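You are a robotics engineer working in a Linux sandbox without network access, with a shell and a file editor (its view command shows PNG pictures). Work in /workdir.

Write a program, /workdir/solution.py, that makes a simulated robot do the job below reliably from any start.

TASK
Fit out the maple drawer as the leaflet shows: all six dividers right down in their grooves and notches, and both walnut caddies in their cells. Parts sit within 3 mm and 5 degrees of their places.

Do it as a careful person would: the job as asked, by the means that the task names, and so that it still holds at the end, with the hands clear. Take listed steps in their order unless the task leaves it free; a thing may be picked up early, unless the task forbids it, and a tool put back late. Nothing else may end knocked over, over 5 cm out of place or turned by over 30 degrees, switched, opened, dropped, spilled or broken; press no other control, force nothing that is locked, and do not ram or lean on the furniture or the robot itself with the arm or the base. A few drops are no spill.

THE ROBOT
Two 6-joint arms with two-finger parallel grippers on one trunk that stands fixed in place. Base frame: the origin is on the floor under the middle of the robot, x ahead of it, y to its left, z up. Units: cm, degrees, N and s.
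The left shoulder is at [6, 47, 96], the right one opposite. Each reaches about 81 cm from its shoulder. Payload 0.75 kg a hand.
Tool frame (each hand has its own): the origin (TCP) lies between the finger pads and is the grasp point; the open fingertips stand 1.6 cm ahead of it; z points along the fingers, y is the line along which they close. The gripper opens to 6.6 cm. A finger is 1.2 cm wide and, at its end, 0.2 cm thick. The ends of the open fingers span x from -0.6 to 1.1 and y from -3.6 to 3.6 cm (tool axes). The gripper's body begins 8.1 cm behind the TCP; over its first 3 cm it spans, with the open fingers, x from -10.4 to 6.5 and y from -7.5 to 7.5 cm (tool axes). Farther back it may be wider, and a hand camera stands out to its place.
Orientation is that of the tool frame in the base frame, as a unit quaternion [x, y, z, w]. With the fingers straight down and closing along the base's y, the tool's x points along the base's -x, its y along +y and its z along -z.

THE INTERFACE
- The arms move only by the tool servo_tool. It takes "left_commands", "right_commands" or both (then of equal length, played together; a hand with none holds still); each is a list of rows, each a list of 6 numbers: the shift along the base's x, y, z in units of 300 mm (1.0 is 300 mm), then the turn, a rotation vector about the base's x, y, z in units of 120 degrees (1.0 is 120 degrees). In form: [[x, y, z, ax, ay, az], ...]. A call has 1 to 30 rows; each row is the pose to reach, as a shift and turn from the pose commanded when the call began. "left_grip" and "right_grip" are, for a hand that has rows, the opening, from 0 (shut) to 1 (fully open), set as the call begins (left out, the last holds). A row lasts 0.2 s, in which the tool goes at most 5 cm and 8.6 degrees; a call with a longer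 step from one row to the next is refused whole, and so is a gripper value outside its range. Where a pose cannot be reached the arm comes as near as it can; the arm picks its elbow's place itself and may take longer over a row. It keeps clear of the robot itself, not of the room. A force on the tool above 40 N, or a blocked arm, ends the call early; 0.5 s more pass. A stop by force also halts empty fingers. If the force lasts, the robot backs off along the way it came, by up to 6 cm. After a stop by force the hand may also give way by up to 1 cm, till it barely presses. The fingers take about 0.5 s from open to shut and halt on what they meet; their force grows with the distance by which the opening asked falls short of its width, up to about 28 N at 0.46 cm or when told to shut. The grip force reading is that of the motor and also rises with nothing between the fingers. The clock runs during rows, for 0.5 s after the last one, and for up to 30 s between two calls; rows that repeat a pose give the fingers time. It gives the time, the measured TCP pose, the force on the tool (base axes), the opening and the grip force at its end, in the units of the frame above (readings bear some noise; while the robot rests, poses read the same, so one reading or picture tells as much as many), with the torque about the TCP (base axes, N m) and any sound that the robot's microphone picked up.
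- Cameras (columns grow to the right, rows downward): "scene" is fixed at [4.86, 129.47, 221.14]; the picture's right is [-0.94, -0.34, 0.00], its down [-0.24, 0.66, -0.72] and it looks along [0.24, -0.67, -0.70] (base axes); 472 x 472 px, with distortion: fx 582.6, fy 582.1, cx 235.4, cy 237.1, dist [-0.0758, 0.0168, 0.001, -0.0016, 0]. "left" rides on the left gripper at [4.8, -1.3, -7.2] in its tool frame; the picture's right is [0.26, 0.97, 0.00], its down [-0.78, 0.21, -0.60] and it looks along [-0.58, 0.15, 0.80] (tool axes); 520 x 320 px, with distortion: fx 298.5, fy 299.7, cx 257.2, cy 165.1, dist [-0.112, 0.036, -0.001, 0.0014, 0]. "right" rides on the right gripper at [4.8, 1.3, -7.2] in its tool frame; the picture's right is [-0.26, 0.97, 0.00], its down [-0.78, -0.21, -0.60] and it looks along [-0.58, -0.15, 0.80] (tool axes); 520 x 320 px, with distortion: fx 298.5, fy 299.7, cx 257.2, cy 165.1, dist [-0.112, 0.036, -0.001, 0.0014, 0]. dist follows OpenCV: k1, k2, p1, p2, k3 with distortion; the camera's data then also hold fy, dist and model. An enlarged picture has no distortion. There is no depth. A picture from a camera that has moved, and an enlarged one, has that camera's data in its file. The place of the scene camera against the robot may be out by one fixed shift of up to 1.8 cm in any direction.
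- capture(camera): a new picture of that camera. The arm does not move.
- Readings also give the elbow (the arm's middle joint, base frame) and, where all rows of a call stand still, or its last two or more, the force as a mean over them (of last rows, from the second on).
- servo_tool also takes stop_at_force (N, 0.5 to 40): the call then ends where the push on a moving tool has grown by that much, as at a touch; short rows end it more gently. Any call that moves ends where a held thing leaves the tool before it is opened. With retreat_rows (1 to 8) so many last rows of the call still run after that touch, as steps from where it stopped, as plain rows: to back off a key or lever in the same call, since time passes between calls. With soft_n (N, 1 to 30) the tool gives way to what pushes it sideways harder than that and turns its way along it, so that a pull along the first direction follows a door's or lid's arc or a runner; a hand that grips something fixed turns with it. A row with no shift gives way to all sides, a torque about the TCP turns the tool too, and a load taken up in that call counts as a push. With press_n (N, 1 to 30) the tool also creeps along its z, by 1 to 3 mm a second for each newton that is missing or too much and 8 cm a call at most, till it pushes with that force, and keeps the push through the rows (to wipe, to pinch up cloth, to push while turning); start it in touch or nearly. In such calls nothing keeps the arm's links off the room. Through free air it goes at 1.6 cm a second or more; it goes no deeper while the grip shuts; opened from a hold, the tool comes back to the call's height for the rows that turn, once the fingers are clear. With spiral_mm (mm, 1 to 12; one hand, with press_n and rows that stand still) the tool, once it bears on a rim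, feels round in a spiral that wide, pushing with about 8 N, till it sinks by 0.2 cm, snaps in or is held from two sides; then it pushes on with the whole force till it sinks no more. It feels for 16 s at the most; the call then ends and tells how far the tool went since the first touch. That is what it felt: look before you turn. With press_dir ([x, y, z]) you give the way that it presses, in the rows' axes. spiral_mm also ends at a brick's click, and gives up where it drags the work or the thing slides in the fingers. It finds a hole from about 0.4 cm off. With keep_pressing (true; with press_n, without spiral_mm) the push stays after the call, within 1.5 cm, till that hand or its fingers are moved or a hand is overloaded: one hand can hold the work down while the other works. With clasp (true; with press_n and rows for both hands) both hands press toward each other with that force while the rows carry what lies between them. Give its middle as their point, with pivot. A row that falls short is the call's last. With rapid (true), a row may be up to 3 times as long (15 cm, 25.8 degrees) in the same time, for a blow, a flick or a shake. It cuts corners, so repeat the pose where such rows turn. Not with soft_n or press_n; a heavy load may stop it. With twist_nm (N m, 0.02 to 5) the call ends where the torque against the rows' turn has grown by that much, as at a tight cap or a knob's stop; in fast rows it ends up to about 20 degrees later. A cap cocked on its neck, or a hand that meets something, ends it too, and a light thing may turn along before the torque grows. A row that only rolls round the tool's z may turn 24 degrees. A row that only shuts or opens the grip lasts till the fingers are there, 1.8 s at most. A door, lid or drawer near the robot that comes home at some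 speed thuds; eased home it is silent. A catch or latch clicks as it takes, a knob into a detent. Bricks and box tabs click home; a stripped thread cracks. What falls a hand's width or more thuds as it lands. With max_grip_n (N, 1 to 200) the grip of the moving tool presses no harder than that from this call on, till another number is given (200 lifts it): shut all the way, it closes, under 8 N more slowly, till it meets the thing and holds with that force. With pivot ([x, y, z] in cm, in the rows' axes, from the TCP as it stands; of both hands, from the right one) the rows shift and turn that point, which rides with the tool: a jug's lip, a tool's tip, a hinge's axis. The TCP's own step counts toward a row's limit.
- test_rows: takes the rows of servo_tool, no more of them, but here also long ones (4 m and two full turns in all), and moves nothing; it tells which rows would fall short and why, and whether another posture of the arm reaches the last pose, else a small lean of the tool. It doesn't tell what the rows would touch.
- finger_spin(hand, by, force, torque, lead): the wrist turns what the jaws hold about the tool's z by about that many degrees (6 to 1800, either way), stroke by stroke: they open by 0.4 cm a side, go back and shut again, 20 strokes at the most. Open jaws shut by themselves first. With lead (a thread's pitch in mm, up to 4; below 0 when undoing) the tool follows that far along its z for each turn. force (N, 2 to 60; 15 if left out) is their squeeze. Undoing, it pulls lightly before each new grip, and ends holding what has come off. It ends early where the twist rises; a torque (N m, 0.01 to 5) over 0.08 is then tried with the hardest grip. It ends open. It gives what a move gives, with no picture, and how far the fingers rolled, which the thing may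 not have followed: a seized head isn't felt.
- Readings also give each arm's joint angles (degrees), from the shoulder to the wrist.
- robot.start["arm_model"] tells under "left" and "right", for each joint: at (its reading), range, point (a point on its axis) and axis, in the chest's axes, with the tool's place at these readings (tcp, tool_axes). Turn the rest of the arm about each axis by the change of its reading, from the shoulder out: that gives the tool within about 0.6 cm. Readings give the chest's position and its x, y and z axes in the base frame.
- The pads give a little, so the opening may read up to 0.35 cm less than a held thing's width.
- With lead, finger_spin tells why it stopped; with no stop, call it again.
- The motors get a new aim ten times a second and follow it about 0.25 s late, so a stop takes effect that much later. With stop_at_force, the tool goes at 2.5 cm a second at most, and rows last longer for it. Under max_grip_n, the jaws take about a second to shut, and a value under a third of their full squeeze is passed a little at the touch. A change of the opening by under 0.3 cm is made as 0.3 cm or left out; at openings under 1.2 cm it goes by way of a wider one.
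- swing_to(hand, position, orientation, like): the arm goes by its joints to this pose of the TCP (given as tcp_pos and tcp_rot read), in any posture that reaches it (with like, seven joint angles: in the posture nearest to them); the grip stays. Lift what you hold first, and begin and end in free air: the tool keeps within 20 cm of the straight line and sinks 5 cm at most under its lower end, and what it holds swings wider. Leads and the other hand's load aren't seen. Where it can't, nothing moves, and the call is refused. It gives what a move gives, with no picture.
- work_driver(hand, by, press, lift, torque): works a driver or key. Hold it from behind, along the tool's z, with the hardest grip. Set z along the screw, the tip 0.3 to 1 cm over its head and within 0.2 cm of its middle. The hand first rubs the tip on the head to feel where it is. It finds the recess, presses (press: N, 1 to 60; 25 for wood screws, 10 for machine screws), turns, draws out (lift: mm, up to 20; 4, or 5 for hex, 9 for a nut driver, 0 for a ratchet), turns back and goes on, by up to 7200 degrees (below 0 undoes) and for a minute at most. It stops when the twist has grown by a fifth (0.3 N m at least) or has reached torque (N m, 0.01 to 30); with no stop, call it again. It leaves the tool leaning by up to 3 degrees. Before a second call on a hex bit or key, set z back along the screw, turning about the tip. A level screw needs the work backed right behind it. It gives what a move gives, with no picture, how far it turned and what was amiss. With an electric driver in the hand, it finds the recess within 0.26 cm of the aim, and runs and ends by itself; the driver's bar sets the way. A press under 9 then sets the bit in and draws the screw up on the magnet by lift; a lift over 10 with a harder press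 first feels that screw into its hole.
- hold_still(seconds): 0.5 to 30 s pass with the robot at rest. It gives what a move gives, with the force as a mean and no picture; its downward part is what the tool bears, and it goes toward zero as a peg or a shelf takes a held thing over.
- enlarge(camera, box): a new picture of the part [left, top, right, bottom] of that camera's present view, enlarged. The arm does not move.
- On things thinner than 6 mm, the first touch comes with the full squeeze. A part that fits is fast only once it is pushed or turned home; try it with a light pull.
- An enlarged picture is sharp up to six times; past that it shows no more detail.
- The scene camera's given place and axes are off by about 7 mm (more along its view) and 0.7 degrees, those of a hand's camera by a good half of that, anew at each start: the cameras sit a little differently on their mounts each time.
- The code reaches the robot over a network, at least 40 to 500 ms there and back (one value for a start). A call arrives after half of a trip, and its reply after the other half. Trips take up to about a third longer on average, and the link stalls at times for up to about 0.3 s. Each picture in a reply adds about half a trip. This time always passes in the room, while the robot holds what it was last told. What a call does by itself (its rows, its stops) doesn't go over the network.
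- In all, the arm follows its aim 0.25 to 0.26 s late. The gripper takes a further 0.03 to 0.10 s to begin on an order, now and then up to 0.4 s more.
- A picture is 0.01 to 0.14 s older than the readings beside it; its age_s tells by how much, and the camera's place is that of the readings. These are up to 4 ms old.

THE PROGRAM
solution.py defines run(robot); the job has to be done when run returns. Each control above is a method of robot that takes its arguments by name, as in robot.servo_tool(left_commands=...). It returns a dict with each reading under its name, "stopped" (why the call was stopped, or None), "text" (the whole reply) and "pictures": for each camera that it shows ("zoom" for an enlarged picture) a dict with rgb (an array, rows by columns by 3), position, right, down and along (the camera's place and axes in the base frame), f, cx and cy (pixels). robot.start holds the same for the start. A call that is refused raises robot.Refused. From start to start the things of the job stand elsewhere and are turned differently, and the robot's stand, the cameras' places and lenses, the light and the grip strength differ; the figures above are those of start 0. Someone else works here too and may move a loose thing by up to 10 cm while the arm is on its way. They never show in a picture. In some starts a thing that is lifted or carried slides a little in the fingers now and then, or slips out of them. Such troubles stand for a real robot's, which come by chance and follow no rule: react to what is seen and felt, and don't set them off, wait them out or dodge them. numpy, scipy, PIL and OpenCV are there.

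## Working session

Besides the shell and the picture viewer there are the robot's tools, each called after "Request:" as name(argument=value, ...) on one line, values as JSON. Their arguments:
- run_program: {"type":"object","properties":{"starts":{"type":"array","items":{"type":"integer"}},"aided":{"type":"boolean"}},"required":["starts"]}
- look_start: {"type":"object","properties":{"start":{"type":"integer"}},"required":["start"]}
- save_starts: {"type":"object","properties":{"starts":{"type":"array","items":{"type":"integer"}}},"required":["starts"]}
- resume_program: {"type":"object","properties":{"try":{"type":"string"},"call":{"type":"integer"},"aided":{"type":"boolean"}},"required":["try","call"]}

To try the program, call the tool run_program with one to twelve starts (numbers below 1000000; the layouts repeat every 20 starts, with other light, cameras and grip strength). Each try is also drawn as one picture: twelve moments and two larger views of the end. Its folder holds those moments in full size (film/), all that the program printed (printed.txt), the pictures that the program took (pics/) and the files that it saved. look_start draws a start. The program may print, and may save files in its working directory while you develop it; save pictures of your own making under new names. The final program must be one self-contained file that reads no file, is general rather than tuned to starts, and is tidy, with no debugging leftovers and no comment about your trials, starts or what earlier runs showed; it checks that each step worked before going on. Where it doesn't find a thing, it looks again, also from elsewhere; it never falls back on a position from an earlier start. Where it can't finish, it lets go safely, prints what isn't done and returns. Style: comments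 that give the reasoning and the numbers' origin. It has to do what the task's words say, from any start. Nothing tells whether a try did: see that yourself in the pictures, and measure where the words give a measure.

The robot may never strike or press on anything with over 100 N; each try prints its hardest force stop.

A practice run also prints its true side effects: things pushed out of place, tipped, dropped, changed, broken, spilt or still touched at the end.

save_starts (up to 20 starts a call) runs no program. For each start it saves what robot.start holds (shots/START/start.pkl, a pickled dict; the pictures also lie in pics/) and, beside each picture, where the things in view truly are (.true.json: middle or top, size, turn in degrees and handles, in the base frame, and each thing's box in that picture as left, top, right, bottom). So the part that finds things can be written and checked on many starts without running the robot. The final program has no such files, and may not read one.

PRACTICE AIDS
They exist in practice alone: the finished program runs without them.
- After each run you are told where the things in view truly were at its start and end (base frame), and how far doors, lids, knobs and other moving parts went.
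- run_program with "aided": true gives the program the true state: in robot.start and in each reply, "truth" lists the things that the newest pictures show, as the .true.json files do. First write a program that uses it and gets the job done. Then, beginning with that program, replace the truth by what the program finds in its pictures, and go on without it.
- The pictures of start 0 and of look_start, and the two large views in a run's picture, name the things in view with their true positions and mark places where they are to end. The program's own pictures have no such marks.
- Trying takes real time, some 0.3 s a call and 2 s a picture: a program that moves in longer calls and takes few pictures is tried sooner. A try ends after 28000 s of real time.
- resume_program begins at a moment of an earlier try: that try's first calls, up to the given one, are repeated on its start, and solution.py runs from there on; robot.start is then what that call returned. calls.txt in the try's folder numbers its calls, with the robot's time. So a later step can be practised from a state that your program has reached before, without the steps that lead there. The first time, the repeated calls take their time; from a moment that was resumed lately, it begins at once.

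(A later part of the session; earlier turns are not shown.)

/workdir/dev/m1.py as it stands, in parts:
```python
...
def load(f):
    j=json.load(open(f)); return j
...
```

```bash
cd /workdir/dev; cat base0.py vis0.py kin1.py
```

```text
import numpy as np, cv2, pickle, time
from scipy.spatial.transform import Rotation as Rot
def rv2R(v): return Rot.from_rotvec(v).as_matrix()
def R2rv(R): return Rot.from_matrix(R).as_rotvec()
def Rz(d): return rv2R([0,0,np.radians(d)])
def Ry(d): return rv2R([0,np.radians(d),0])
def Rx(d): return rv2R([np.radians(d),0,0])
DOWN=np.diag([-1.,1,-1])
def hand_R(az,tilt=0,roll=0): return Rz(az)@Ry(-tilt)@DOWN@Rz(roll)
class Arm:
    def __init__(s,robot,name,log):
        s.robot,s.name,s.log=robot,name,log
        s.read(robot.start); s.pc,s.Rc=s.p.copy(),s.R.copy()
    def read(s,r):
        s.p=np.array(r[s.name+'_tcp_pos'],float); s.R=Rot.from_quat(r[s.name+'_tcp_rot']).as_matrix()
        s.q=np.array(r[s.name+'_joint angles']); s.f=np.array(r[s.name+'_force']); s.r=r
    def go(s,p,R=None,step=3.5,astep=7,hold=0,**kw):
        R=s.Rc if R is None else R
        p=np.array(p,float)
        while True:
            d=p-s.pc; a=R2rv(R@s.Rc.T)
            n=max(1,int(np.ceil(max(np.linalg.norm(d)/step,np.degrees(np.linalg.norm(a))/astep))))
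            m=min(n,30-hold)
            rows=[list(np.r_[d*k/n/30,np.degrees(a)*k/n/120]) for k in range(1,m+1)]
            rows+=[rows[-1]]*hold
            r=s.robot.servo_tool(**{s.name+'_commands':rows},**kw)
            s.pc=s.pc+d*m/n; s.Rc=rv2R(a*m/n)@s.Rc
            s.read(r)
            s.log.append(dict(kind='move',hand=s.name,pc=s.pc.copy(),Rc=s.Rc.copy(),r={k:v for k,v in r.items() if k not in('pictures',)}))
            if r['stopped']: print('STOP',r['stopped'])
            if m==n or r['stopped']: return r
    def snap(s,box=None,tag=''):
        r=s.robot.capture(camera=s.name) if box is None else s.robot.enlarge(camera=s.name,box=box)
        s.log.append(dict(kind='pic',hand=s.name,tag=tag,pc=s.pc.copy(),Rc=s.Rc.copy(),r=s.r,pic=list(r['pictures'].values())[0],truth=r.get('truth'),text=r['text']))
        return r
from base0 import *
def pose(R=None,p=(0,0,0)):
    T=np.eye(4); T[:3,3]=p
    if R is not None: T[:3,:3]=R
    return T
def inv(T): return pose(T[:3,:3].T,-T[:3,:3].T@T[:3,3])
def apply(T,P): return np.asarray(P)@T[:3,:3].T+T[:3,3]
def nudge(T,d): return pose(rv2R(d[3:])@T[:3,:3],T[:3,3]+d[:3])
def gap(A,B): return np.r_[A[:3,3]-B[:3,3],R2rv(A[:3,:3]@B[:3,:3].T)]

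class Shape:
    def __init__(s,kind,solid,cut=()):
        s.kind=kind
        every=np.array(list(solid)+list(cut),float).reshape(-1,3,2)
        g=[np.unique(every[:,a].round(4)) for a in range(3)]
        mid=np.meshgrid(*[(a[1:]+a[:-1])/2 for a in g],indexing='ij')
        full=np.zeros(mid[0].shape,bool)
        for k,b in enumerate(every):
            full[np.all([(mid[a]>b[a,0])&(mid[a]<b[a,1]) for a in range(3)],0)]=k<len(solid)
        # greedy boxes
        left=full.copy(); boxes=[]
        while left.any():
            lo=np.argwhere(left)[0]; hi=lo+1
            for a in (2,1,0):
                while hi[a]<full.shape[a]:
                    h=hi.copy(); h[a]+=1
                    if not full[lo[0]:h[0],lo[1]:h[1],lo[2]:h[2]].all(): break
                    hi=h
            left[lo[0]:hi[0],lo[1]:hi[1],lo[2]:hi[2]]=False
            boxes.append([[g[a][lo[a]] for a in range(3)],[g[a][hi[a]] for a in range(3)]])
        s.boxes=np.array(boxes)
        edges=[]
        for a in range(3):
            b,c=(a+1)%3,(a+2)%3
            F=np.pad(full.transpose(a,b,c),1).astype(int)
            code=F[:,:-1,:-1]+2*F[:,1:,:-1]+4*F[:,:-1,1:]+8*F[:,1:,1:]
            code[~np.isin(code,(1,2,4,8,7,11,13,14))]=0
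            for j,k in np.argwhere(code.any(0)):
                line=code[:,j,k]; cuts=np.flatnonzero(np.diff(line))
                for i0,i1 in zip(cuts[:-1],cuts[1:]):
                    if line[i0+1]:
                        e=np.zeros((2,3)); e[:,b]=g[b][j]; e[:,c]=g[c][k]; e[:,a]=g[a][i0],g[a][i1]
                        edges.append(e)
        s.edges=np.array(edges)

def build(GW=.72,GD=.4,NW=.72,ND=2.6,WALL=1.2):
    S={}
    h=GW/2; ix,iy=13.5-WALL,16.5-WALL
    cut=[[-ix,ix,-iy,iy,.6,6.4]]
    cut+=[[x-h,x+h,-iy-GD,iy+GD,.6,6.4] for x in (6.1,-4.1)]
    cut+=[[-ix-GD,ix+GD,y-h,y+h,.6,6.4] for y in (-5.1,5.1)]
    cut+=[[-ix-GD,0,y-h,y+h,.6,6.4] for y in (-10.2,10.2)]
    S['drawer']=Shape('maple',[[-13.5,13.5,-16.5,16.5,0,6.4]],cut)
    n=NW/2
    def div(L,xs,top): return Shape('cherry',[[-L/2,L/2,-.3,.3,0,5]],[[x-n,x+n,-.3,.3]+([5-ND,5] if top else [0,ND]) for x in xs])
    S['two']=div(31.3,(-5.1,5.1),1); S['four']=div(31.3,(-10.2,-5.1,5.1,10.2),1)
    S['cross']=div(25.3,(-4.1,6.1),0); S['short']=div(10.1,(3.5,),0)
    S['caddy']=Shape('walnut',[[-4.65,4.65,-2.8,2.8,0,4.8],[-.4,.4,-2.4,2.4,0,5.6]],[[-4.25,-.4,-2.4,2.4,.4,4.8],[.4,4.25,-2.4,2.4,.4,4.8]])
    b=[[-16,16,-44,44,-1.2,0]]
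    for y,xs in ((22.5,8.5),(28,8.5),(-22.5,8.5),(-28,8.5),(-33.5,2.5),(-39,2.5)):
        for sx in (-1,1):
            for sy in (-1,1): b.append([sx*xs-.8,sx*xs+.8]+sorted([y+sy*.35,y+sy*1.15])+[0,1.2])
    S['board']=Shape('board',b)
    return S

LOOK={'maple':[(0.,.17),(-.35,.2)],'cherry':[(-.55,.55),(-.9,.68)],'walnut':[(-1.2,.3),(-1.6,.35)],'board':[(-.35,.12),(-.6,.15)]}
class Body:
    def __init__(s,shape,T,fit=True): s.shape,s.T,s.fit=shape,T,fit
class View:
    def __init__(s,pic):
        rgb=pic['rgb']; s.f,s.c=pic['f'],np.array([pic['cx'],pic['cy']])
        if 'dist' in pic:
            K=np.array([[pic['f'],0,pic['cx']],[0,pic['fy'],pic['cy']],[0,0,1]]); K2=K.copy(); K2[1,1]=K[0,0]
            rgb=cv2.undistort(rgb,K,np.array(pic['dist']),None,K2)
        s.rgb=rgb
        s.T0=pose(Rot.from_matrix(np.array([pic['right'],pic['down'],pic['along']]).T).as_matrix(),pic['position']); s.T=s.T0.copy()
        I=np.log(cv2.GaussianBlur(rgb.astype(np.float32),(0,0),.7)+12)
        Y=I.mean(2); red=I[...,0]-I[...,1]; warm=I[...,0]-I[...,2]
        lin=cv2.GaussianBlur(rgb.astype(np.float32),(0,0),.7)
        s.lin=lin
        dark=((warm<.12)&(Y<np.log(125)))|((warm<.28)&(Y<np.log(85)))
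        dark=cv2.morphologyEx(dark.astype(np.uint8),cv2.MORPH_OPEN,np.ones((5,5),np.uint8))
        s.robot=cv2.dilate(dark,np.ones((5,5),np.uint8))
        s.h,s.w=Y.shape
    def project(s,X):
        C=apply(inv(s.T),X); return C[...,:2]/np.maximum(C[...,2:],1e-3)*s.f+s.c,C[...,2]
    def rays(s,u): return np.c_[(u-s.c)/s.f,np.ones(len(u))]@s.T[:3,:3].T

def cast(bodies,o,D):
    best=np.full(len(D),np.inf); who=np.full(len(D),-1); N=np.zeros((len(D),3))
    for k,b in enumerate(bodies):
        R=b.T[:3,:3]; ol=(o-b.T[:3,3])@R; Dl=D@R; Dl[np.abs(Dl)<1e-9]=1e-9
        t=(b.shape.boxes[:,:,None,:]-ol)/Dl
        near=np.minimum(t[:,0],t[:,1]); t0=near.max(2); t1=np.maximum(t[:,0],t[:,1]).min(2)
        t0[(t0>t1)|(t0<0)]=np.inf
        j=t0.argmin(0); i=np.arange(len(D)); tt=t0[j,i]; m=tt<best
        a=near[j,i].argmax(1)
        best[m]=tt[m]; who[m]=k; N[m]=(R.T[a]*-np.sign(Dl[i,a])[:,None])[m]
    return best,who,N

def samples(v,bodies,px=6):
    P=[];E=[];B=[];ID=[]
    for k,b in enumerate(bodies):
        if not b.fit: continue
        e=b.shape.edges; L=np.linalg.norm(e[:,1]-e[:,0],axis=1)
        n=np.maximum(1,((L-.4)/.12).astype(int)); i=np.repeat(np.arange(len(e)),n)
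        j=np.arange(len(i))-np.repeat(np.cumsum(n)-n,n)
        d=(e[:,1]-e[:,0])/L[:,None]
        p=e[i,0]+d[i]*(L[i]/2+(j-(n[i]-1)/2)*.12)[:,None]
        u,z=v.project(apply(b.T,p))
        ok=(z>1.5)&(u>3).all(1)&(u<[v.w-4,v.h-4]).all(1)
        step=np.r_[0,np.linalg.norm(np.diff(u,axis=0),axis=1)]; step[(j==0)|~ok]=px; step=np.minimum(step,px)
        ok&=np.diff(np.floor(np.cumsum(step)/px+1e-6),prepend=-1)>0
        P.append(p[ok]); E.append(d[i[ok]]@b.T[:3,:3].T); B.append(np.full(ok.sum(),k)); ID.append(i[ok])
    P,E,B,ID=map(np.concatenate,(P,E,B,ID))
    Ts=np.array([b.T for b in bodies]); X=np.einsum('nij,nj->ni',Ts[B,:3,:3],P)+Ts[B,:3,3]
    u,z=v.project(X); o=v.T[:3,3]
    t,_,_=cast(bodies,o,v.rays(u)); ok=t>z-.06
    P,E,B,ID,X,u,z=[a[ok] for a in (P,E,B,ID,X,u,z)]
    tg=v.project(X+E*.01)[0]-u; tg/=np.linalg.norm(tg,axis=1)[:,None]+1e-12
    n=np.c_[-tg[:,1],tg[:,0]]
    table=np.array([LOOK[b.shape.kind] for b in bodies]+[[(-.3,.15)]*2])
    look=[];whos=[]
    for sg in (-1,1):
        t,w,N=cast(bodies,o,v.rays(u+sg*1.3*n)); look.append(table[w,(N[:,2]<.7).astype(int)]); whos.append((t,w,N))
    par=(whos[0][1]==whos[1][1])&((whos[0][2]*whos[1][2]).sum(1)>.9)
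    H=[v.rays(u+sg*1.3*n)*np.minimum(w[0],1e3)[:,None] for sg,w in zip((-1,1),whos)]
    lift=((H[1]-H[0])*whos[0][2]).sum(1); same=par&(np.abs(lift)<.1)
    look[1]=look[1]+np.where(par&(np.abs(lift)<.6),np.sign(lift)*.6,0)[:,None]*[1,0]
    S=dict(P=P,B=B,ID=ID,X=X,u=u,z=z,n=n,tg=tg,step=look[1]-look[0])
    return {k:a[~same] for k,a in S.items()}

def measure(v,S,reach,K=3):
    s=np.arange(-np.ceil(reach)-2,np.ceil(reach)+2.1,.5)
    G=S['u'][:,None,None]+S['n'][:,None,None]*s[None,:,None,None]+S['tg'][:,None,None]*np.array([-2,0,2.])[None,None,:,None]
    G=G.reshape(len(G),-1,2).astype(np.float32)
    C=cv2.remap(v.lin,G[...,0],G[...,1],cv2.INTER_CUBIC,borderMode=cv2.BORDER_REPLICATE).reshape(len(G),len(s),3,3).mean(2)
    bad=cv2.remap(v.robot,G[...,0],G[...,1],cv2.INTER_NEAREST,borderValue=1).reshape(len(G),len(s),3).max(2)
    # the step is scaled by one mean colour for each place
    D=(C[:,2:]-C[:,:-2]); bad=bad[:,1:-1]; s=s[1:-1]
    M=cv2.blur(C,(13,1))[:,1:-1]+15
    Dl=D/M; F=np.stack([Dl.mean(2),2*(Dl[...,0]-Dl[...,1])],2)
    e=S['step']*[1,2]; en=np.linalg.norm(e,axis=1)
    known=en>.5
    sc=np.where(known[:,None],np.maximum(0,(F*(e/(en[:,None]+1e-9))[:,None]).sum(2)),np.linalg.norm(F,axis=2))
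    a,b,c=sc[:,:-2],sc[:,1:-1],sc[:,2:]
    peak=np.where((b>a)&(b>=c)&(b>.025)&(bad[:,1:-1]==0),b,0)
    j=np.argsort(-peak,1)[:,:K]; i=np.arange(len(G))[:,None]
    st=peak[i,j]
    lin=np.linalg.norm(D,axis=2); a,b,c=lin[:,:-2],lin[:,1:-1],lin[:,2:]
    off=s[1:-1][j]+np.clip(.25*(a-c)[i,j]/np.minimum((a-2*b+c)[i,j],-1e-6),-.75,.75)
    S['off'],S['st'],S['hid']=off,st,bad[:,len(s)//2]>0
    return S

def jac(v,X,n):
    C=apply(inv(v.T),X); z=C[:,2]
    g=np.c_[n,-(n*C[:,:2]).sum(1)/z]*(v.f/z)[:,None]
    return g@v.T[:3,:3].T

def fit_cam(v,bodies,sig,sched=(12,6,3,2)):
    T0=v.T.copy()
    for reach in sched:
        S=measure(v,samples(v,bodies),reach)
        for it in range(8):
            sc=max(.6,reach*.5*.75**it)
            u,_=v.project(S['X']); r=S['off']-((u-S['u'])*S['n']).sum(1)[:,None]
            w=np.minimum(S['st']/.12,1)*np.exp(-.5*(r/(sc*1.5))**2); w=w/(w.sum(1,keepdims=True)+.15)
            W=w.sum(1); rr=(w*r).sum(1)/(W+1e-9)
            g=jac(v,S['X'],S['n']); J=-np.c_[g,np.cross(S['X']-v.T[:3,3],g)]
            H=(J.T*W)@J/sc**2/4+np.diag(1/np.array(sig)**2); b=(J.T*W)@rr/sc**2/4-gap(v.T,T0)/np.array(sig)**2
            v.T=nudge(v.T,np.linalg.solve(H,b))
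    S['r'],S['W']=rr,W
    return S,np.linalg.inv(H),(W[~S['hid']].mean(),(~S['hid']).sum())

def coarse(v,bodies,rng=40,rolls=(-4,-2,0,2,4),keep=4):
    I=np.log(v.lin+15); Y=I.mean(2); Rd=2*(I[...,0]-I[...,1])
    gr=[[cv2.Sobel(a,cv2.CV_32F,1,0)/8,cv2.Sobel(a,cv2.CV_32F,0,1)/8] for a in (Y,Rd)]
    S=samples(v,bodies,9); out=[]
    ang=np.arctan2(S['n'][:,1],S['n'][:,0]); e=S['step']*[1,2]; en=np.linalg.norm(e,axis=1); known=en>.5
    flip=known&(e[:,0]>0); ang=ang+np.pi*flip
    red=known&(np.abs(e[:,1])>.5)
    typ=np.where(red,2,known*1); bins=np.round(ang/(np.pi/8)).astype(int)%16
    maps={}; pad=rng+40
    for t,b in set(zip(typ,bins)):
        c,s_=np.cos(b*np.pi/8),np.sin(b*np.pi/8)
        dY=gr[0][0]*c+gr[0][1]*s_; dR=gr[1][0]*c+gr[1][1]*s_
        tY=-gr[0][0]*s_+gr[0][1]*c; tR=-gr[1][0]*s_+gr[1][1]*c
        m=[np.abs(dY)-np.abs(tY),-dY-np.abs(tY),dR-np.abs(tR)][t]
        m=np.clip(m/.08,0,1); m[v.robot>0]=0
        m=cv2.GaussianBlur(cv2.dilate(m,np.ones((5,5),np.uint8)),(0,0),1.5); m[v.robot>0]=.2
        maps[t,b]=np.pad(m,pad,constant_values=.2)
    for roll in rolls:
        c,s_=np.cos(np.radians(roll)),np.sin(np.radians(roll))
        U=np.round((S['u']-v.c)@np.array([[c,s_],[-s_,c]])+v.c).astype(int)+pad
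        acc=np.zeros((rng+1,rng+1),np.float32)
        for (x,y),t,b in zip(U,typ,bins):
            m=maps[t,b][y-rng:y+rng+1:2,x-rng:x+rng+1:2]
            if m.shape==acc.shape: acc+=m
        for y,x in np.argwhere(acc==cv2.dilate(acc,np.ones((7,7),np.uint8))):
            dx,dy=2*x-rng,2*y-rng
            R=rv2R([dy/v.f*.9,-dx/v.f*.85,0])@Rz(-roll)
            out.append((acc[y,x]/len(U),v.T@pose(R)))
    out.sort(key=lambda a:-a[0]); return out[:keep]

def draw(v,S,sc=2):
    im=cv2.resize(v.rgb,None,fx=sc,fy=sc,interpolation=cv2.INTER_CUBIC)
    u,_=v.project(S['X'])
    for p,W,h in zip(u,S['W'],S['hid']):
        cv2.circle(im,tuple(np.round((p+.5)*sc-.5).astype(int)),1,(0,0,255) if h else (0,255,0) if W>.4 else (255,0,0),-1)
    return im
def truth_bodies(S,things,caddies=True):
    B=[]
    for t in things:
        nm={'four-notch divider':'four','long two-notch divider':'two','cross divider':'cross','short divider':'short','walnut caddy':'caddy','maple drawer':'drawer','drawer kit board':'board'}.get(t['name'])
        if not nm or (nm=='caddy' and not caddies): continue
        yaw=t['yaw']+(90 if nm in('drawer','board') else 0)
        B.append(Body(S[nm],pose(Rz(yaw),t['centre'][:2]+[75.2]),nm not in('board','caddy'))); B[-1].name=nm
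    return B
from vis0 import *
K6=[0,1,3,4,5,6]
def rot(axis,a):
    c,s=np.cos(a),np.sin(a); i,j=(axis+1)%3,(axis+2)%3
    R=np.eye(3); R[i,i]=R[j,j]=c; R[j,i]=s; R[i,j]=-s
    return R
R0=np.array([[0,0,1.],[0,1,0],[-1,0,0]])
class Kin:
    def __init__(s,start,name):
        m=start['arm_model'][name]; P=np.array(m['point'])
        s.S=P[1]+np.round(start['chest position'],1); s.sg=np.sign(m['axis'][0][2])
        s.L=[np.linalg.norm(a) for a in (P[3]-P[1],P[5]-P[3],m['tcp']-P[5])]
        az=s.sg*np.radians(m['at'][0]); e=rot(2,-az)@(P[3]-P[1])
        s.off=np.arctan2(e[0],e[2])-np.radians(m['at'][1])
        s.lim=np.radians(m['range'])[K6]
    def fk(s,q,full=False):
        A=rot(2,s.sg*q[0]); B=A@rot(1,q[1]+q[2]-np.pi/2); C=B@rot(0,s.sg*q[3])@rot(1,q[4]); R=C@rot(0,s.sg*q[5])@R0
        E=s.S+A@rot(1,q[1]+s.off)[:,2]*s.L[0]; W=E+B[:,0]*s.L[1]; p=W+C[:,0]*s.L[2]
        if not full: return pose(R,p)
        ax=np.array([[0,0,s.sg],A[:,1],A[:,1],s.sg*B[:,0],C[:,1],s.sg*C[:,0]]); pt=np.array([s.S,s.S,E,W,W,W])
        return pose(R,p),np.r_[np.cross(ax,p-pt).T,ax.T],ax,pt
    def ik(s,T):
        d=T[:3,3]-T[:3,2]*s.L[2]-s.S; r=np.linalg.norm(d); a,b=s.L[:2]
        if r>a+b-.3 or r<12: return None
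        az=np.arctan2(d[1],d[0]); up=np.arctan2(np.hypot(*d[:2]),d[2])-np.arccos((a*a+r*r-b*b)/(2*a*r))
        bend=np.arccos((r*r-a*a-b*b)/(2*a*b))
        M=(rot(2,az)@rot(1,up+bend-np.pi/2)).T@T[:3,:3]@R0.T
        q=np.array([s.sg*az,up-s.off,bend+s.off,s.sg*np.arctan2(M[1,0],-M[2,0]),np.arccos(np.clip(M[0,0],-1,1)),s.sg*np.arctan2(M[0,1],M[0,2])])
        return q if ((q>s.lim[:,0]+.05)&(q<s.lim[:,1]-.05)).all() else None
    def joints(s,r,name):
        q=np.radians(r[name+'_joint angles'])[K6]
        T=pose(Rot.from_quat(r[name+'_tcp_rot']).as_matrix(),r[name+'_tcp_pos'])
        F,J,ax,pt=s.fk(q,True); w=np.r_[[1/.015]*3,[1/.001]*3]
        Je=np.zeros((3,6)); Je[:,:2]=np.cross(ax[:2],pt[2]-s.S).T
        A=np.r_[J*w[:,None],Je/.015,np.eye(6)/.0006]; b=np.r_[gap(T,F)*w,(r[name+'_elbow']-pt[2])/.015,np.zeros(6)]
        return q+np.linalg.lstsq(A,b,rcond=None)[0]
def mount(start,name):
    p=start['pictures'][name]
    T=pose(Rot.from_quat(start[name+'_tcp_rot']).as_matrix(),start[name+'_tcp_pos'])
    return inv(T)@pose(Rot.from_matrix(np.array([p['right'],p['down'],p['along']]).T).as_matrix(),p['position'])
class Arm:
    def __init__(s,robot,name,log):
        s.robot,s.name,s.log=robot,name,log; s.k=Kin(robot.start,name); s.read(robot.start); s.M=mount(robot.start,name)
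        s.sync(s.q)
    def read(s,r): s.q=s.k.joints(r,s.name); s.r=r
    def sync(s,q):
        T=s.k.fk(q); s.qc=q.copy()
        s.read(s.robot.swing_to(hand=s.name,position=T[:3,3].tolist(),orientation=Rot.from_matrix(T[:3,:3]).as_quat().tolist()))
    def goq(s,q,hold=0,step=4,astep=8,**kw):
        n=1
        while True:
            Q=[s.qc+(q-s.qc)*k/n for k in range(n+1)]; T=[s.k.fk(a) for a in Q]
            g=np.array([gap(b,a) for a,b in zip(T,T[1:])])
            if np.linalg.norm(g[:,:3],axis=1).max()<step and np.degrees(np.linalg.norm(g[:,3:],axis=1).max())<astep: break
            n+=1
        Q=Q[1:]+[Q[-1]]*hold
        while Q:
            T0=s.k.fk(s.qc); part,Q=Q[:14],Q[14:]
            rows=[(gap(s.k.fk(a),T0)/([30]*3+[np.radians(120)]*3)).tolist() for a in part]
            r=s.robot.servo_tool(**{s.name+'_commands':rows},**kw); s.qc=part[-1]; s.read(r)
            s.log.append(dict(kind='move',hand=s.name,qc=s.qc.copy(),q=s.q.copy(),r={k:v for k,v in r.items() if k not in('pictures','truth')}))
            if r['stopped']: print('STOP',r['stopped'])
        return r
    def snap(s,box=(0,0,520,320),tag=''):
        r=s.robot.enlarge(camera=s.name,box=list(box))
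        s.log.append(dict(kind='pic',hand=s.name,tag=tag,qc=s.qc.copy(),q=s.q.copy(),r=s.r,pic=r['pictures']['zoom'],truth=r.get('truth')))
        return r
```

View /workdir/start0/pics/000_scene.png

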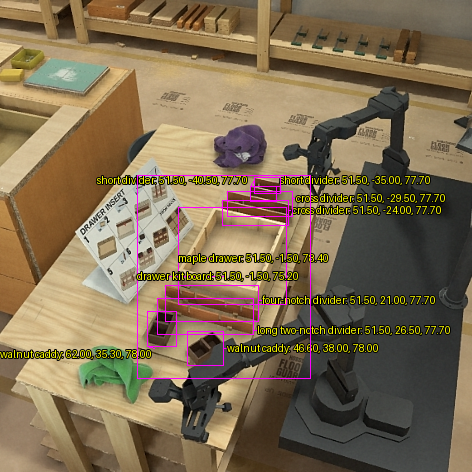

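```bash
cd /workdir/dev; cat e3.py t2.py t3.py t4.py mont.py crop.py; ls ../runs/006_start3 ../runs/006_start3/pics | head -50; cat ../shots/0/*scene*.true.json | head -150 | tr -d ' \n' | cut -c1-2500; ls ../shots/0 ../shots/0/*
```

```text
def run(robot):
    log=[]; A={n:Arm(robot,n,log) for n in('left','right')}
    K=np.array([t for t in robot.start['truth'] if t['name']=='maple drawer'][0]['centre'])
    rng=np.random.default_rng(int(K[0]+K[1]+100))
    for n,o,sg in (('left','right',1),('right','left',-1)):
        a=A[n]; b=A[o]
        b.goq(b.k.ik(pose(hand_R(0),[28,-sg*50,105])))
        for i in range(16):
            while True:
                p=K+[rng.uniform(-20,5),sg*rng.uniform(-8,28),rng.uniform(12,24)]
                T=pose(hand_R(rng.uniform(-180,180),rng.uniform(-10,35))@Rx(rng.uniform(-10,10)),p); q=a.k.ik(T)
                if q is None or q[4]<.4 or abs(q[3])>1.3 or abs(q[5])>2.4 or q[2]<.6: continue
                C=T@a.M; c=apply(inv(C),K)
                if c[2]<0 or np.abs(c[:2]/c[2]).max()>.3: continue
                path=[a.k.fk(a.qc+(q-a.qc)*t)[:3,3] for t in np.linspace(0,1,10)]
                if min(x[2] for x in path)<89 or max(x[0] for x in path)>K[0]+7: continue
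                break
            a.goq(q,hold=1); a.snap()
            if i%4==0:
                a.goq(q+np.radians(2.5),hold=1); a.goq(q+np.radians(.0),hold=1); a.snap(tag='minus')
                a.goq(q-np.radians(2.5),hold=1); a.goq(q+np.radians(.0),hold=1); a.snap(tag='plus')
    pickle.dump(dict(log=log,start=robot.start),open('log.pkl','wb'))
from kin1 import *
import json,sys
np.set_printoptions(precision=2,suppress=True,linewidth=200)
Sh=build()
for s in (3,6,12):
    D=pickle.load(open(f'../runs/006_start{s}/log.pkl','rb'))
    B=truth_bodies(Sh,json.load(open(f'../shots/{s}/pics/000_scene.true.json'))['things'])
    out=[]
    for l in D['log']:
        if l['kind']!='pic': continue
        v=View(l['pic']); res=[]
        for sc,T in coarse(v,B,keep=2):
            v.T=T; S,C,q=fit_cam(v,B,[1,1,1,.05,.05,.05],(8,4,2)); res.append((q[0],v.T.copy(),S,C,q))
        res.sort(key=lambda a:-a[0]); _,v.T,S,C,q=res[0]
        h=l['hand']; k=Kin(D['start'],h); Tt=k.fk(l['q']); T,J,_,_=k.fk(l['q'],True)
        g=gap(v.T@inv(v.T0)@Tt,Tt)
        print(s,h[0],l['tag'][:1],np.degrees(l['q']).round(0),'err',g[:3],np.degrees(g[3:]),'dq',np.degrees(np.linalg.solve(J,g)),'q %.2f %d'%q)
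        out.append(dict(h=h,tag=l['tag'],q=l['q'],qc=l['qc'],T=v.T,T0=v.T0,C=C,qual=q,k=k))
    pickle.dump(out,open(f'fix{s}.pkl','wb'))
from kin1 import *
from scipy.optimize import least_squares
np.set_printoptions(precision=2,suppress=True,linewidth=200)
def grav(k,q):
    T,J,ax,pt=k.fk(q,True); E,W=pt[2],pt[3]; p=T[:3,3]
    ms=[(.8,(k.S+E)/2+ (E-k.S)*.2,2),(.75,(E+W)/2,3),(.9,W+(p-W)*.4,5)]
    tau=np.zeros(6)
    for m,c,n in ms:
        for j in range(n): tau[j]+=ax[j]@np.cross(c-pt[j],[0,0,-9.81*m])/100
    return tau
def model(x,o,use):
    k=o['k']; q=o['q']; M=inv(k.fk(q))@o['T0']; M=o['M']
    dq=np.radians(x[:6]+use[1]*x[15:21]*o['tau']+use[2]*x[21:27]*np.tanh((o['qc']-o['q']-o['mid'])/.002)+use[4]*x[30:36]*(q-o['qm']))
    T=k.fk(q+dq)
    B=pose(rv2R(np.radians(x[27:30])*use[3]),k.S+x[12:15]*use[0])@pose(None,-k.S)
    return B@T@pose(rv2R(np.radians(x[9:12])),x[6:9])@M
if __name__=='__main__':
  for s in (3,6,12):
    F=pickle.load(open(f'fix{s}.pkl','rb'))
    for h in ('left','right'):
        O=[o for o in F if o['h']==h and o['qual'][0]>.66]
        M=np.mean([inv(o['k'].fk(o['q']))@o['T0'] for o in O],0); M[:3,:3]=Rot.from_matrix(M[:3,:3]).as_matrix()
        for o in O: o['tau']=grav(o['k'],o['q']); o['M']=M; o['mid']=np.radians([0,-1.1,-.6,0,0,0]); o['qm']=np.radians([45,15,85,0,75,0])
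        for use in ([0,0,0,0,0],[1,0,0,0,0],[0,1,0,0,0],[1,1,0,0,0],[1,1,1,0,0],[1,1,1,1,0],[1,1,1,1,1]):
            def res(x,raw=False):
                r=np.array([gap(o['T'],model(x,o,use)) for o in O]); r[:,3:]=np.degrees(r[:,3:])
                return r if raw else np.r_[(r/[.05,.05,.05,.12,.12,.12]).ravel(),x/np.r_[[3]*6,[.4]*3,[.5]*3,[1]*3,[.5]*6,[.2]*6,[1]*3,[1]*6]]
            r=least_squares(res,np.zeros(36),loss='soft_l1'); x=r.x; e=res(x,1)
            print(s,h,use,'rms',np.sqrt((e**2).mean(0)),'dq',x[:6],'mnt',x[6:12],*[a for a,u in zip((x[12:15],x[15:21],x[21:27],x[27:30],x[30:]),use) if u])
from t3 import *
for s in (3,6,12):
    D=pickle.load(open(f'../runs/006_start{s}/log.pkl','rb'))
    for h in ('left','right'):
        k=Kin(D['start'],h); M=[l for l in D['log'] if l['kind']=='move' and l['hand']==h]
        e=np.degrees([l['qc']-l['q'] for l in M])[1:]; dq=np.degrees(np.diff([l['qc'] for l in M],axis=0))
        tau=np.array([grav(k,l['q']) for l in M])[1:]
        tq=np.array([k.fk(l['q'],True)[1].T@np.r_[np.array(l['r'][h+'_force'])/100,l['r'][h+'_wrist_torque']] for l in M])[1:]
        print(s,h)
        for j in range(6):
            m=np.abs(dq[:,j])>2.2; sg=np.sign(dq[m,j])
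            A=np.c_[np.ones(m.sum()),tau[m,j],sg,sg*np.abs(tau[m,j])]
            if j in(0,5): A=A[:,[0,2]]
            c=np.linalg.lstsq(A,e[m,j],rcond=None)[0]
            A2=np.c_[np.ones(len(e)),e[:,j],tau[:,j]]; c2=np.linalg.lstsq(A2,tq[:,j],rcond=None)[0]
            small=np.abs(dq[m,j])<2.6
            print('  j',j+1,'n',m.sum(),'coef',c,'rms %.2f'%(A@c-e[m,j]).std(),'small %.2f'%((e[m,j]-A@c)*sg)[small].mean(),'tau',tau[:,j].min().round(1),tau[:,j].max().round(1),'| Nm/deg',c2,'rms %.2f'%(A2@c2-tq[:,j]).std())
import sys,numpy as np
from PIL import Image, ImageDraw
def montage(ims,cols,out,labels=None):
    ims=[Image.fromarray(i) if isinstance(i,np.ndarray) else i for i in ims]
    w=max(i.width for i in ims); h=max(i.height for i in ims)
    W=Image.new('RGB',(w*cols,h*((len(ims)+cols-1)//cols)))
    d=ImageDraw.Draw(W)
    for k,i in enumerate(ims):
        W.paste(i,((k%cols)*w,(k//cols)*h))
        d.text(((k%cols)*w+3,(k//cols)*h+3),str(labels[k] if labels else k),fill=(255,255,0))
    W.save(out)
if __name__=='__main__':
    montage([Image.open(f) for f in sys.argv[3:]],int(sys.argv[1]),sys.argv[2],[f.split('/')[-1] for f in sys.argv[3:]])
import sys,numpy as np,cv2
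from PIL import Image
def crop(im,box,sc,grid=20):
    l,t,r,b=box
    c=cv2.resize(im[t:b,l:r],None,fx=sc,fy=sc,interpolation=cv2.INTER_CUBIC).copy()
    for x in range((l//grid+1)*grid,r,grid):
        X=int((x-l+.5)*sc); cv2.line(c,(X,0),(X,8),(0,0,255)); cv2.putText(c,str(x),(X-10,20),0,.35,(0,0,255))
    for y in range((t//grid+1)*grid,b,grid):
        Y=int((y-t+.5)*sc); cv2.line(c,(0,Y),(8,Y),(0,0,255)); cv2.putText(c,str(y),(10,Y+3),0,.35,(0,0,255))
    return c
if __name__=='__main__':
    im=np.array(Image.open(sys.argv[1]).convert('RGB'))
    box=list(map(int,sys.argv[3:7])) if len(sys.argv)>3 else [0,0,im.shape[1],im.shape[0]]
    Image.fromarray(crop(im,box,float(sys.argv[2]))).save('/workdir/pics/c.png')
../runs/006_start3:
calls.txt
film
film.png
log.pkl
pics
printed.txt
solution.py

../runs/006_start3/pics:
000_left.json
000_left.png
000_right.json
000_right.png
000_scene.json
000_scene.png
006_zoom.json
006_zoom.png
009_zoom.json
009_zoom.png
013_zoom.json
013_zoom.png
015_zoom.json
015_zoom.png
017_zoom.json
017_zoom.png
020_zoom.json
020_zoom.png
022_zoom.json
022_zoom.png
026_zoom.json
026_zoom.png
030_zoom.json
030_zoom.png
033_zoom.json
033_zoom.png
036_zoom.json
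036_zoom.png
038_zoom.json
038_zoom.png
041_zoom.json
041_zoom.png
044_zoom.json
044_zoom.png
048_zoom.json
048_zoom.png
050_zoom.json
050_zoom.png
053_zoom.json
053_zoom.png
../shots/0/start.pkl

../shots/0:
pics
start.pkl

../shots/0/pics:
000_left.json
000_left.png
000_left.true.json
000_right.json
000_right.png
000_right.true.json
000_scene.json
000_scene.png
000_scene.true.jsoncat: '../shots/0/*scene*.true.json': No such file or directory
```

View /workdir/start0/pics/000_right.png

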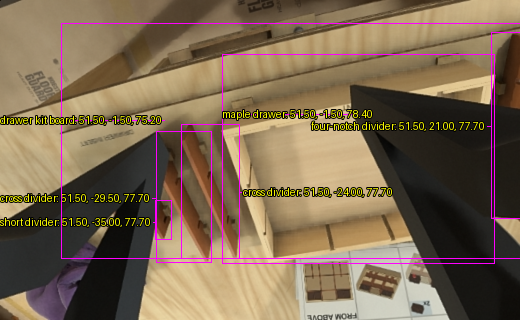

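```bash
cd /workdir/dev; python3 mont.py 3 ../pics/m.png $(ls ../runs/006_start3/pics/*zoom.png | sed -n '1p;4p;6p;9p;12p;15p;25p;28p;31p;34p;37p;40p'); python3 - <<'E'
import json
for s in range(20):
    t=json.load(open(f'../shots/{s}/pics/000_scene.true.json'))
    if s==0: print(json.dumps(t)[:3000])
    print(s,[(x['name'][:6],[round(a,1) for a in x['centre']],round(x['yaw'])) for x in t['things'] if x['name'] in('maple drawer','walnut caddy')])
E
```

```text
{"time_s": 0.0, "things": [{"name": "four-notch divider", "centre": [51.5, 21.0, 77.7], "size": [31.3, 0.6, 5.0], "yaw": 0.0, "tilt": 0, "foot_top_z": [75.2, 80.2], "box": [165, 285, 258, 321]}, {"name": "long two-notch divider", "centre": [51.5, 26.5, 77.7], "size": [31.3, 0.6, 5.0], "yaw": 0.0, "tilt": 0, "foot_top_z": [75.2, 80.2], "box": [157, 298, 253, 334]}, {"name": "cross divider", "centre": [51.5, -24.0, 77.7], "size": [25.3, 0.6, 5.0], "yaw": 0.0, "tilt": 0, "foot_top_z": [75.2, 80.2], "box": [222, 200, 288, 225]}, {"name": "short divider", "centre": [51.5, -35.0, 77.7], "size": [10.1, 0.6, 5.0], "yaw": 0.0, "tilt": 0, "foot_top_z": [75.2, 80.2], "box": [250, 186, 276, 201]}, {"name": "walnut caddy", "centre": [46.6, 38.0, 78.0], "size": [9.3, 5.6, 5.6], "yaw": 57.0, "tilt": 0, "foot_top_z": [75.2, 80.8], "box": [187, 331, 223, 365]}, {"name": "cross divider", "centre": [51.5, -29.5, 77.7], "size": [25.3, 0.6, 5.0], "yaw": 0.0, "tilt": 0, "foot_top_z": [75.2, 80.2], "box": [227, 191, 292, 216]}, {"name": "short divider", "centre": [51.5, -40.5, 77.7], "size": [10.1, 0.6, 5.0], "yaw": 0.0, "tilt": 0, "foot_top_z": [75.2, 80.2], "box": [254, 177, 280, 193]}, {"name": "walnut caddy", "centre": [62.0, 35.3, 78.0], "size": [9.3, 5.6, 5.6], "yaw": -86.0, "tilt": 0, "foot_top_z": [75.2, 80.8], "box": [147,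 311, 176, 346]}, {"name": "maple drawer", "centre": [51.5, -1.5, 78.4], "size": [33.0, 27.0, 6.4], "yaw": -90.0, "tilt": 0, "foot_top_z": [75.2, 81.6], "box": [178, 207, 286, 304]}, {"name": "drawer kit board", "centre": [51.5, -1.5, 75.2], "size": [88.0, 32.0, 2.4], "yaw": -90.0, "tilt": 0, "foot_top_z": [74.0, 76.4], "box": [137, 175, 310, 378]}]}
0 [('walnut', [46.6, 38.0, 78.0], 57), ('walnut', [62.0, 35.3, 78.0], -86), ('maple ', [51.5, -1.5, 78.4], -90)]
1 [('walnut', [33.3, 36.6, 78.0], 150), ('walnut', [57.2, 36.0, 78.0], -149), ('maple ', [41.5, -1.5, 78.4], -90)]
2 [('walnut', [29.0, 50.1, 78.0], 70), ('walnut', [41.0, 44.8, 78.0], 60), ('maple ', [36.5, 8.5, 78.4], -90)]
3 [('walnut', [30.7, 36.8, 78.0], -89), ('walnut', [51.2, 39.7, 78.0], 47), ('maple ', [41.5, -1.5, 78.4], -90)]
4 [('walnut', [39.0, 34.2, 78.0], -43), ('walnut', [50.7, 34.8, 78.0], 121), ('maple ', [36.5, -1.5, 78.4], -90)]
5 [('walnut', [29.6, 40.7, 78.0], 136), ('walnut', [48.1, 34.7, 78.0], -179), ('maple ', [36.5, -1.5, 78.4], -90)]
6 [('walnut', [30.1, 49.4, 78.0], 45), ('walnut', [44.2, 54.5, 78.0], -80), ('maple ', [36.5, 13.5, 78.4], -90)]
7 [('walnut', [34.8, 53.2, 77.9], 75), ('walnut', [49.5, 48.6, 78.0], 16), ('maple ', [41.5, 8.5, 78.4], -90)]
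8 [('walnut', [30.3, 44.2, 78.0], -125), ('walnut', [47.0, 39.8, 78.0], -5), ('maple ', [36.5, 3.5, 78.4], -90)]
9 [('walnut', [31.9, 41.4, 78.0], -105), ('walnut', [49.6, 39.9, 78.0], 95), ('maple ', [41.5, -1.5, 78.4], -90)]
10 [('walnut', [28.5, 47.3, 78.0], -74), ('walnut', [49.5, 42.6, 78.0], -117), ('maple ', [36.5, 3.5, 78.4], -90)]
11 [('walnut', [30.2, 33.9, 78.0], -71), ('walnut', [41.9, 33.4, 78.0], 142), ('maple ', [36.5, -6.5, 78.4], -90)]
12 [('walnut', [46.9, 44.1, 77.7], 120), ('walnut', [58.2, 39.0, 78.0], -34), ('maple ', [51.5, -1.5, 78.4], -90)]
13 [('walnut', [31.0, 55.0, 78.0], 160), ('walnut', [50.4, 51.8, 78.0], 28), ('maple ', [36.5, 13.5, 78.4], -90)]
14 [('walnut', [32.7, 51.5, 78.0], -29), ('walnut', [48.5, 45.2, 78.0], 22), ('maple ', [36.5, 8.5, 78.4], -90)]
15 [('walnut', [31.5, 42.2, 78.0], 12), ('walnut', [47.7, 34.7, 78.0], -18), ('maple ', [36.5, -1.5, 78.4], -90)]
16 [('walnut', [33.2, 43.5, 78.0], -86), ('walnut', [51.1, 40.4, 78.0], 100), ('maple ', [41.5, 3.5, 78.4], -90)]
17 [('walnut', [37.1, 57.4, 78.0], -34), ('walnut', [53.1, 52.4, 78.0], -96), ('maple ', [41.5, 13.5, 78.4], -90)]
18 [('walnut', [42.8, 35.7, 78.0], 60), ('walnut', [60.3, 40.0, 78.0], 38), ('maple ', [51.5, -1.5, 78.4], -90)]
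19 [('walnut', [27.1, 44.0, 78.0], -94), ('walnut', [46.1, 46.4, 78.0], -105), ('maple ', [36.5, 8.5, 78.4], -90)]
```

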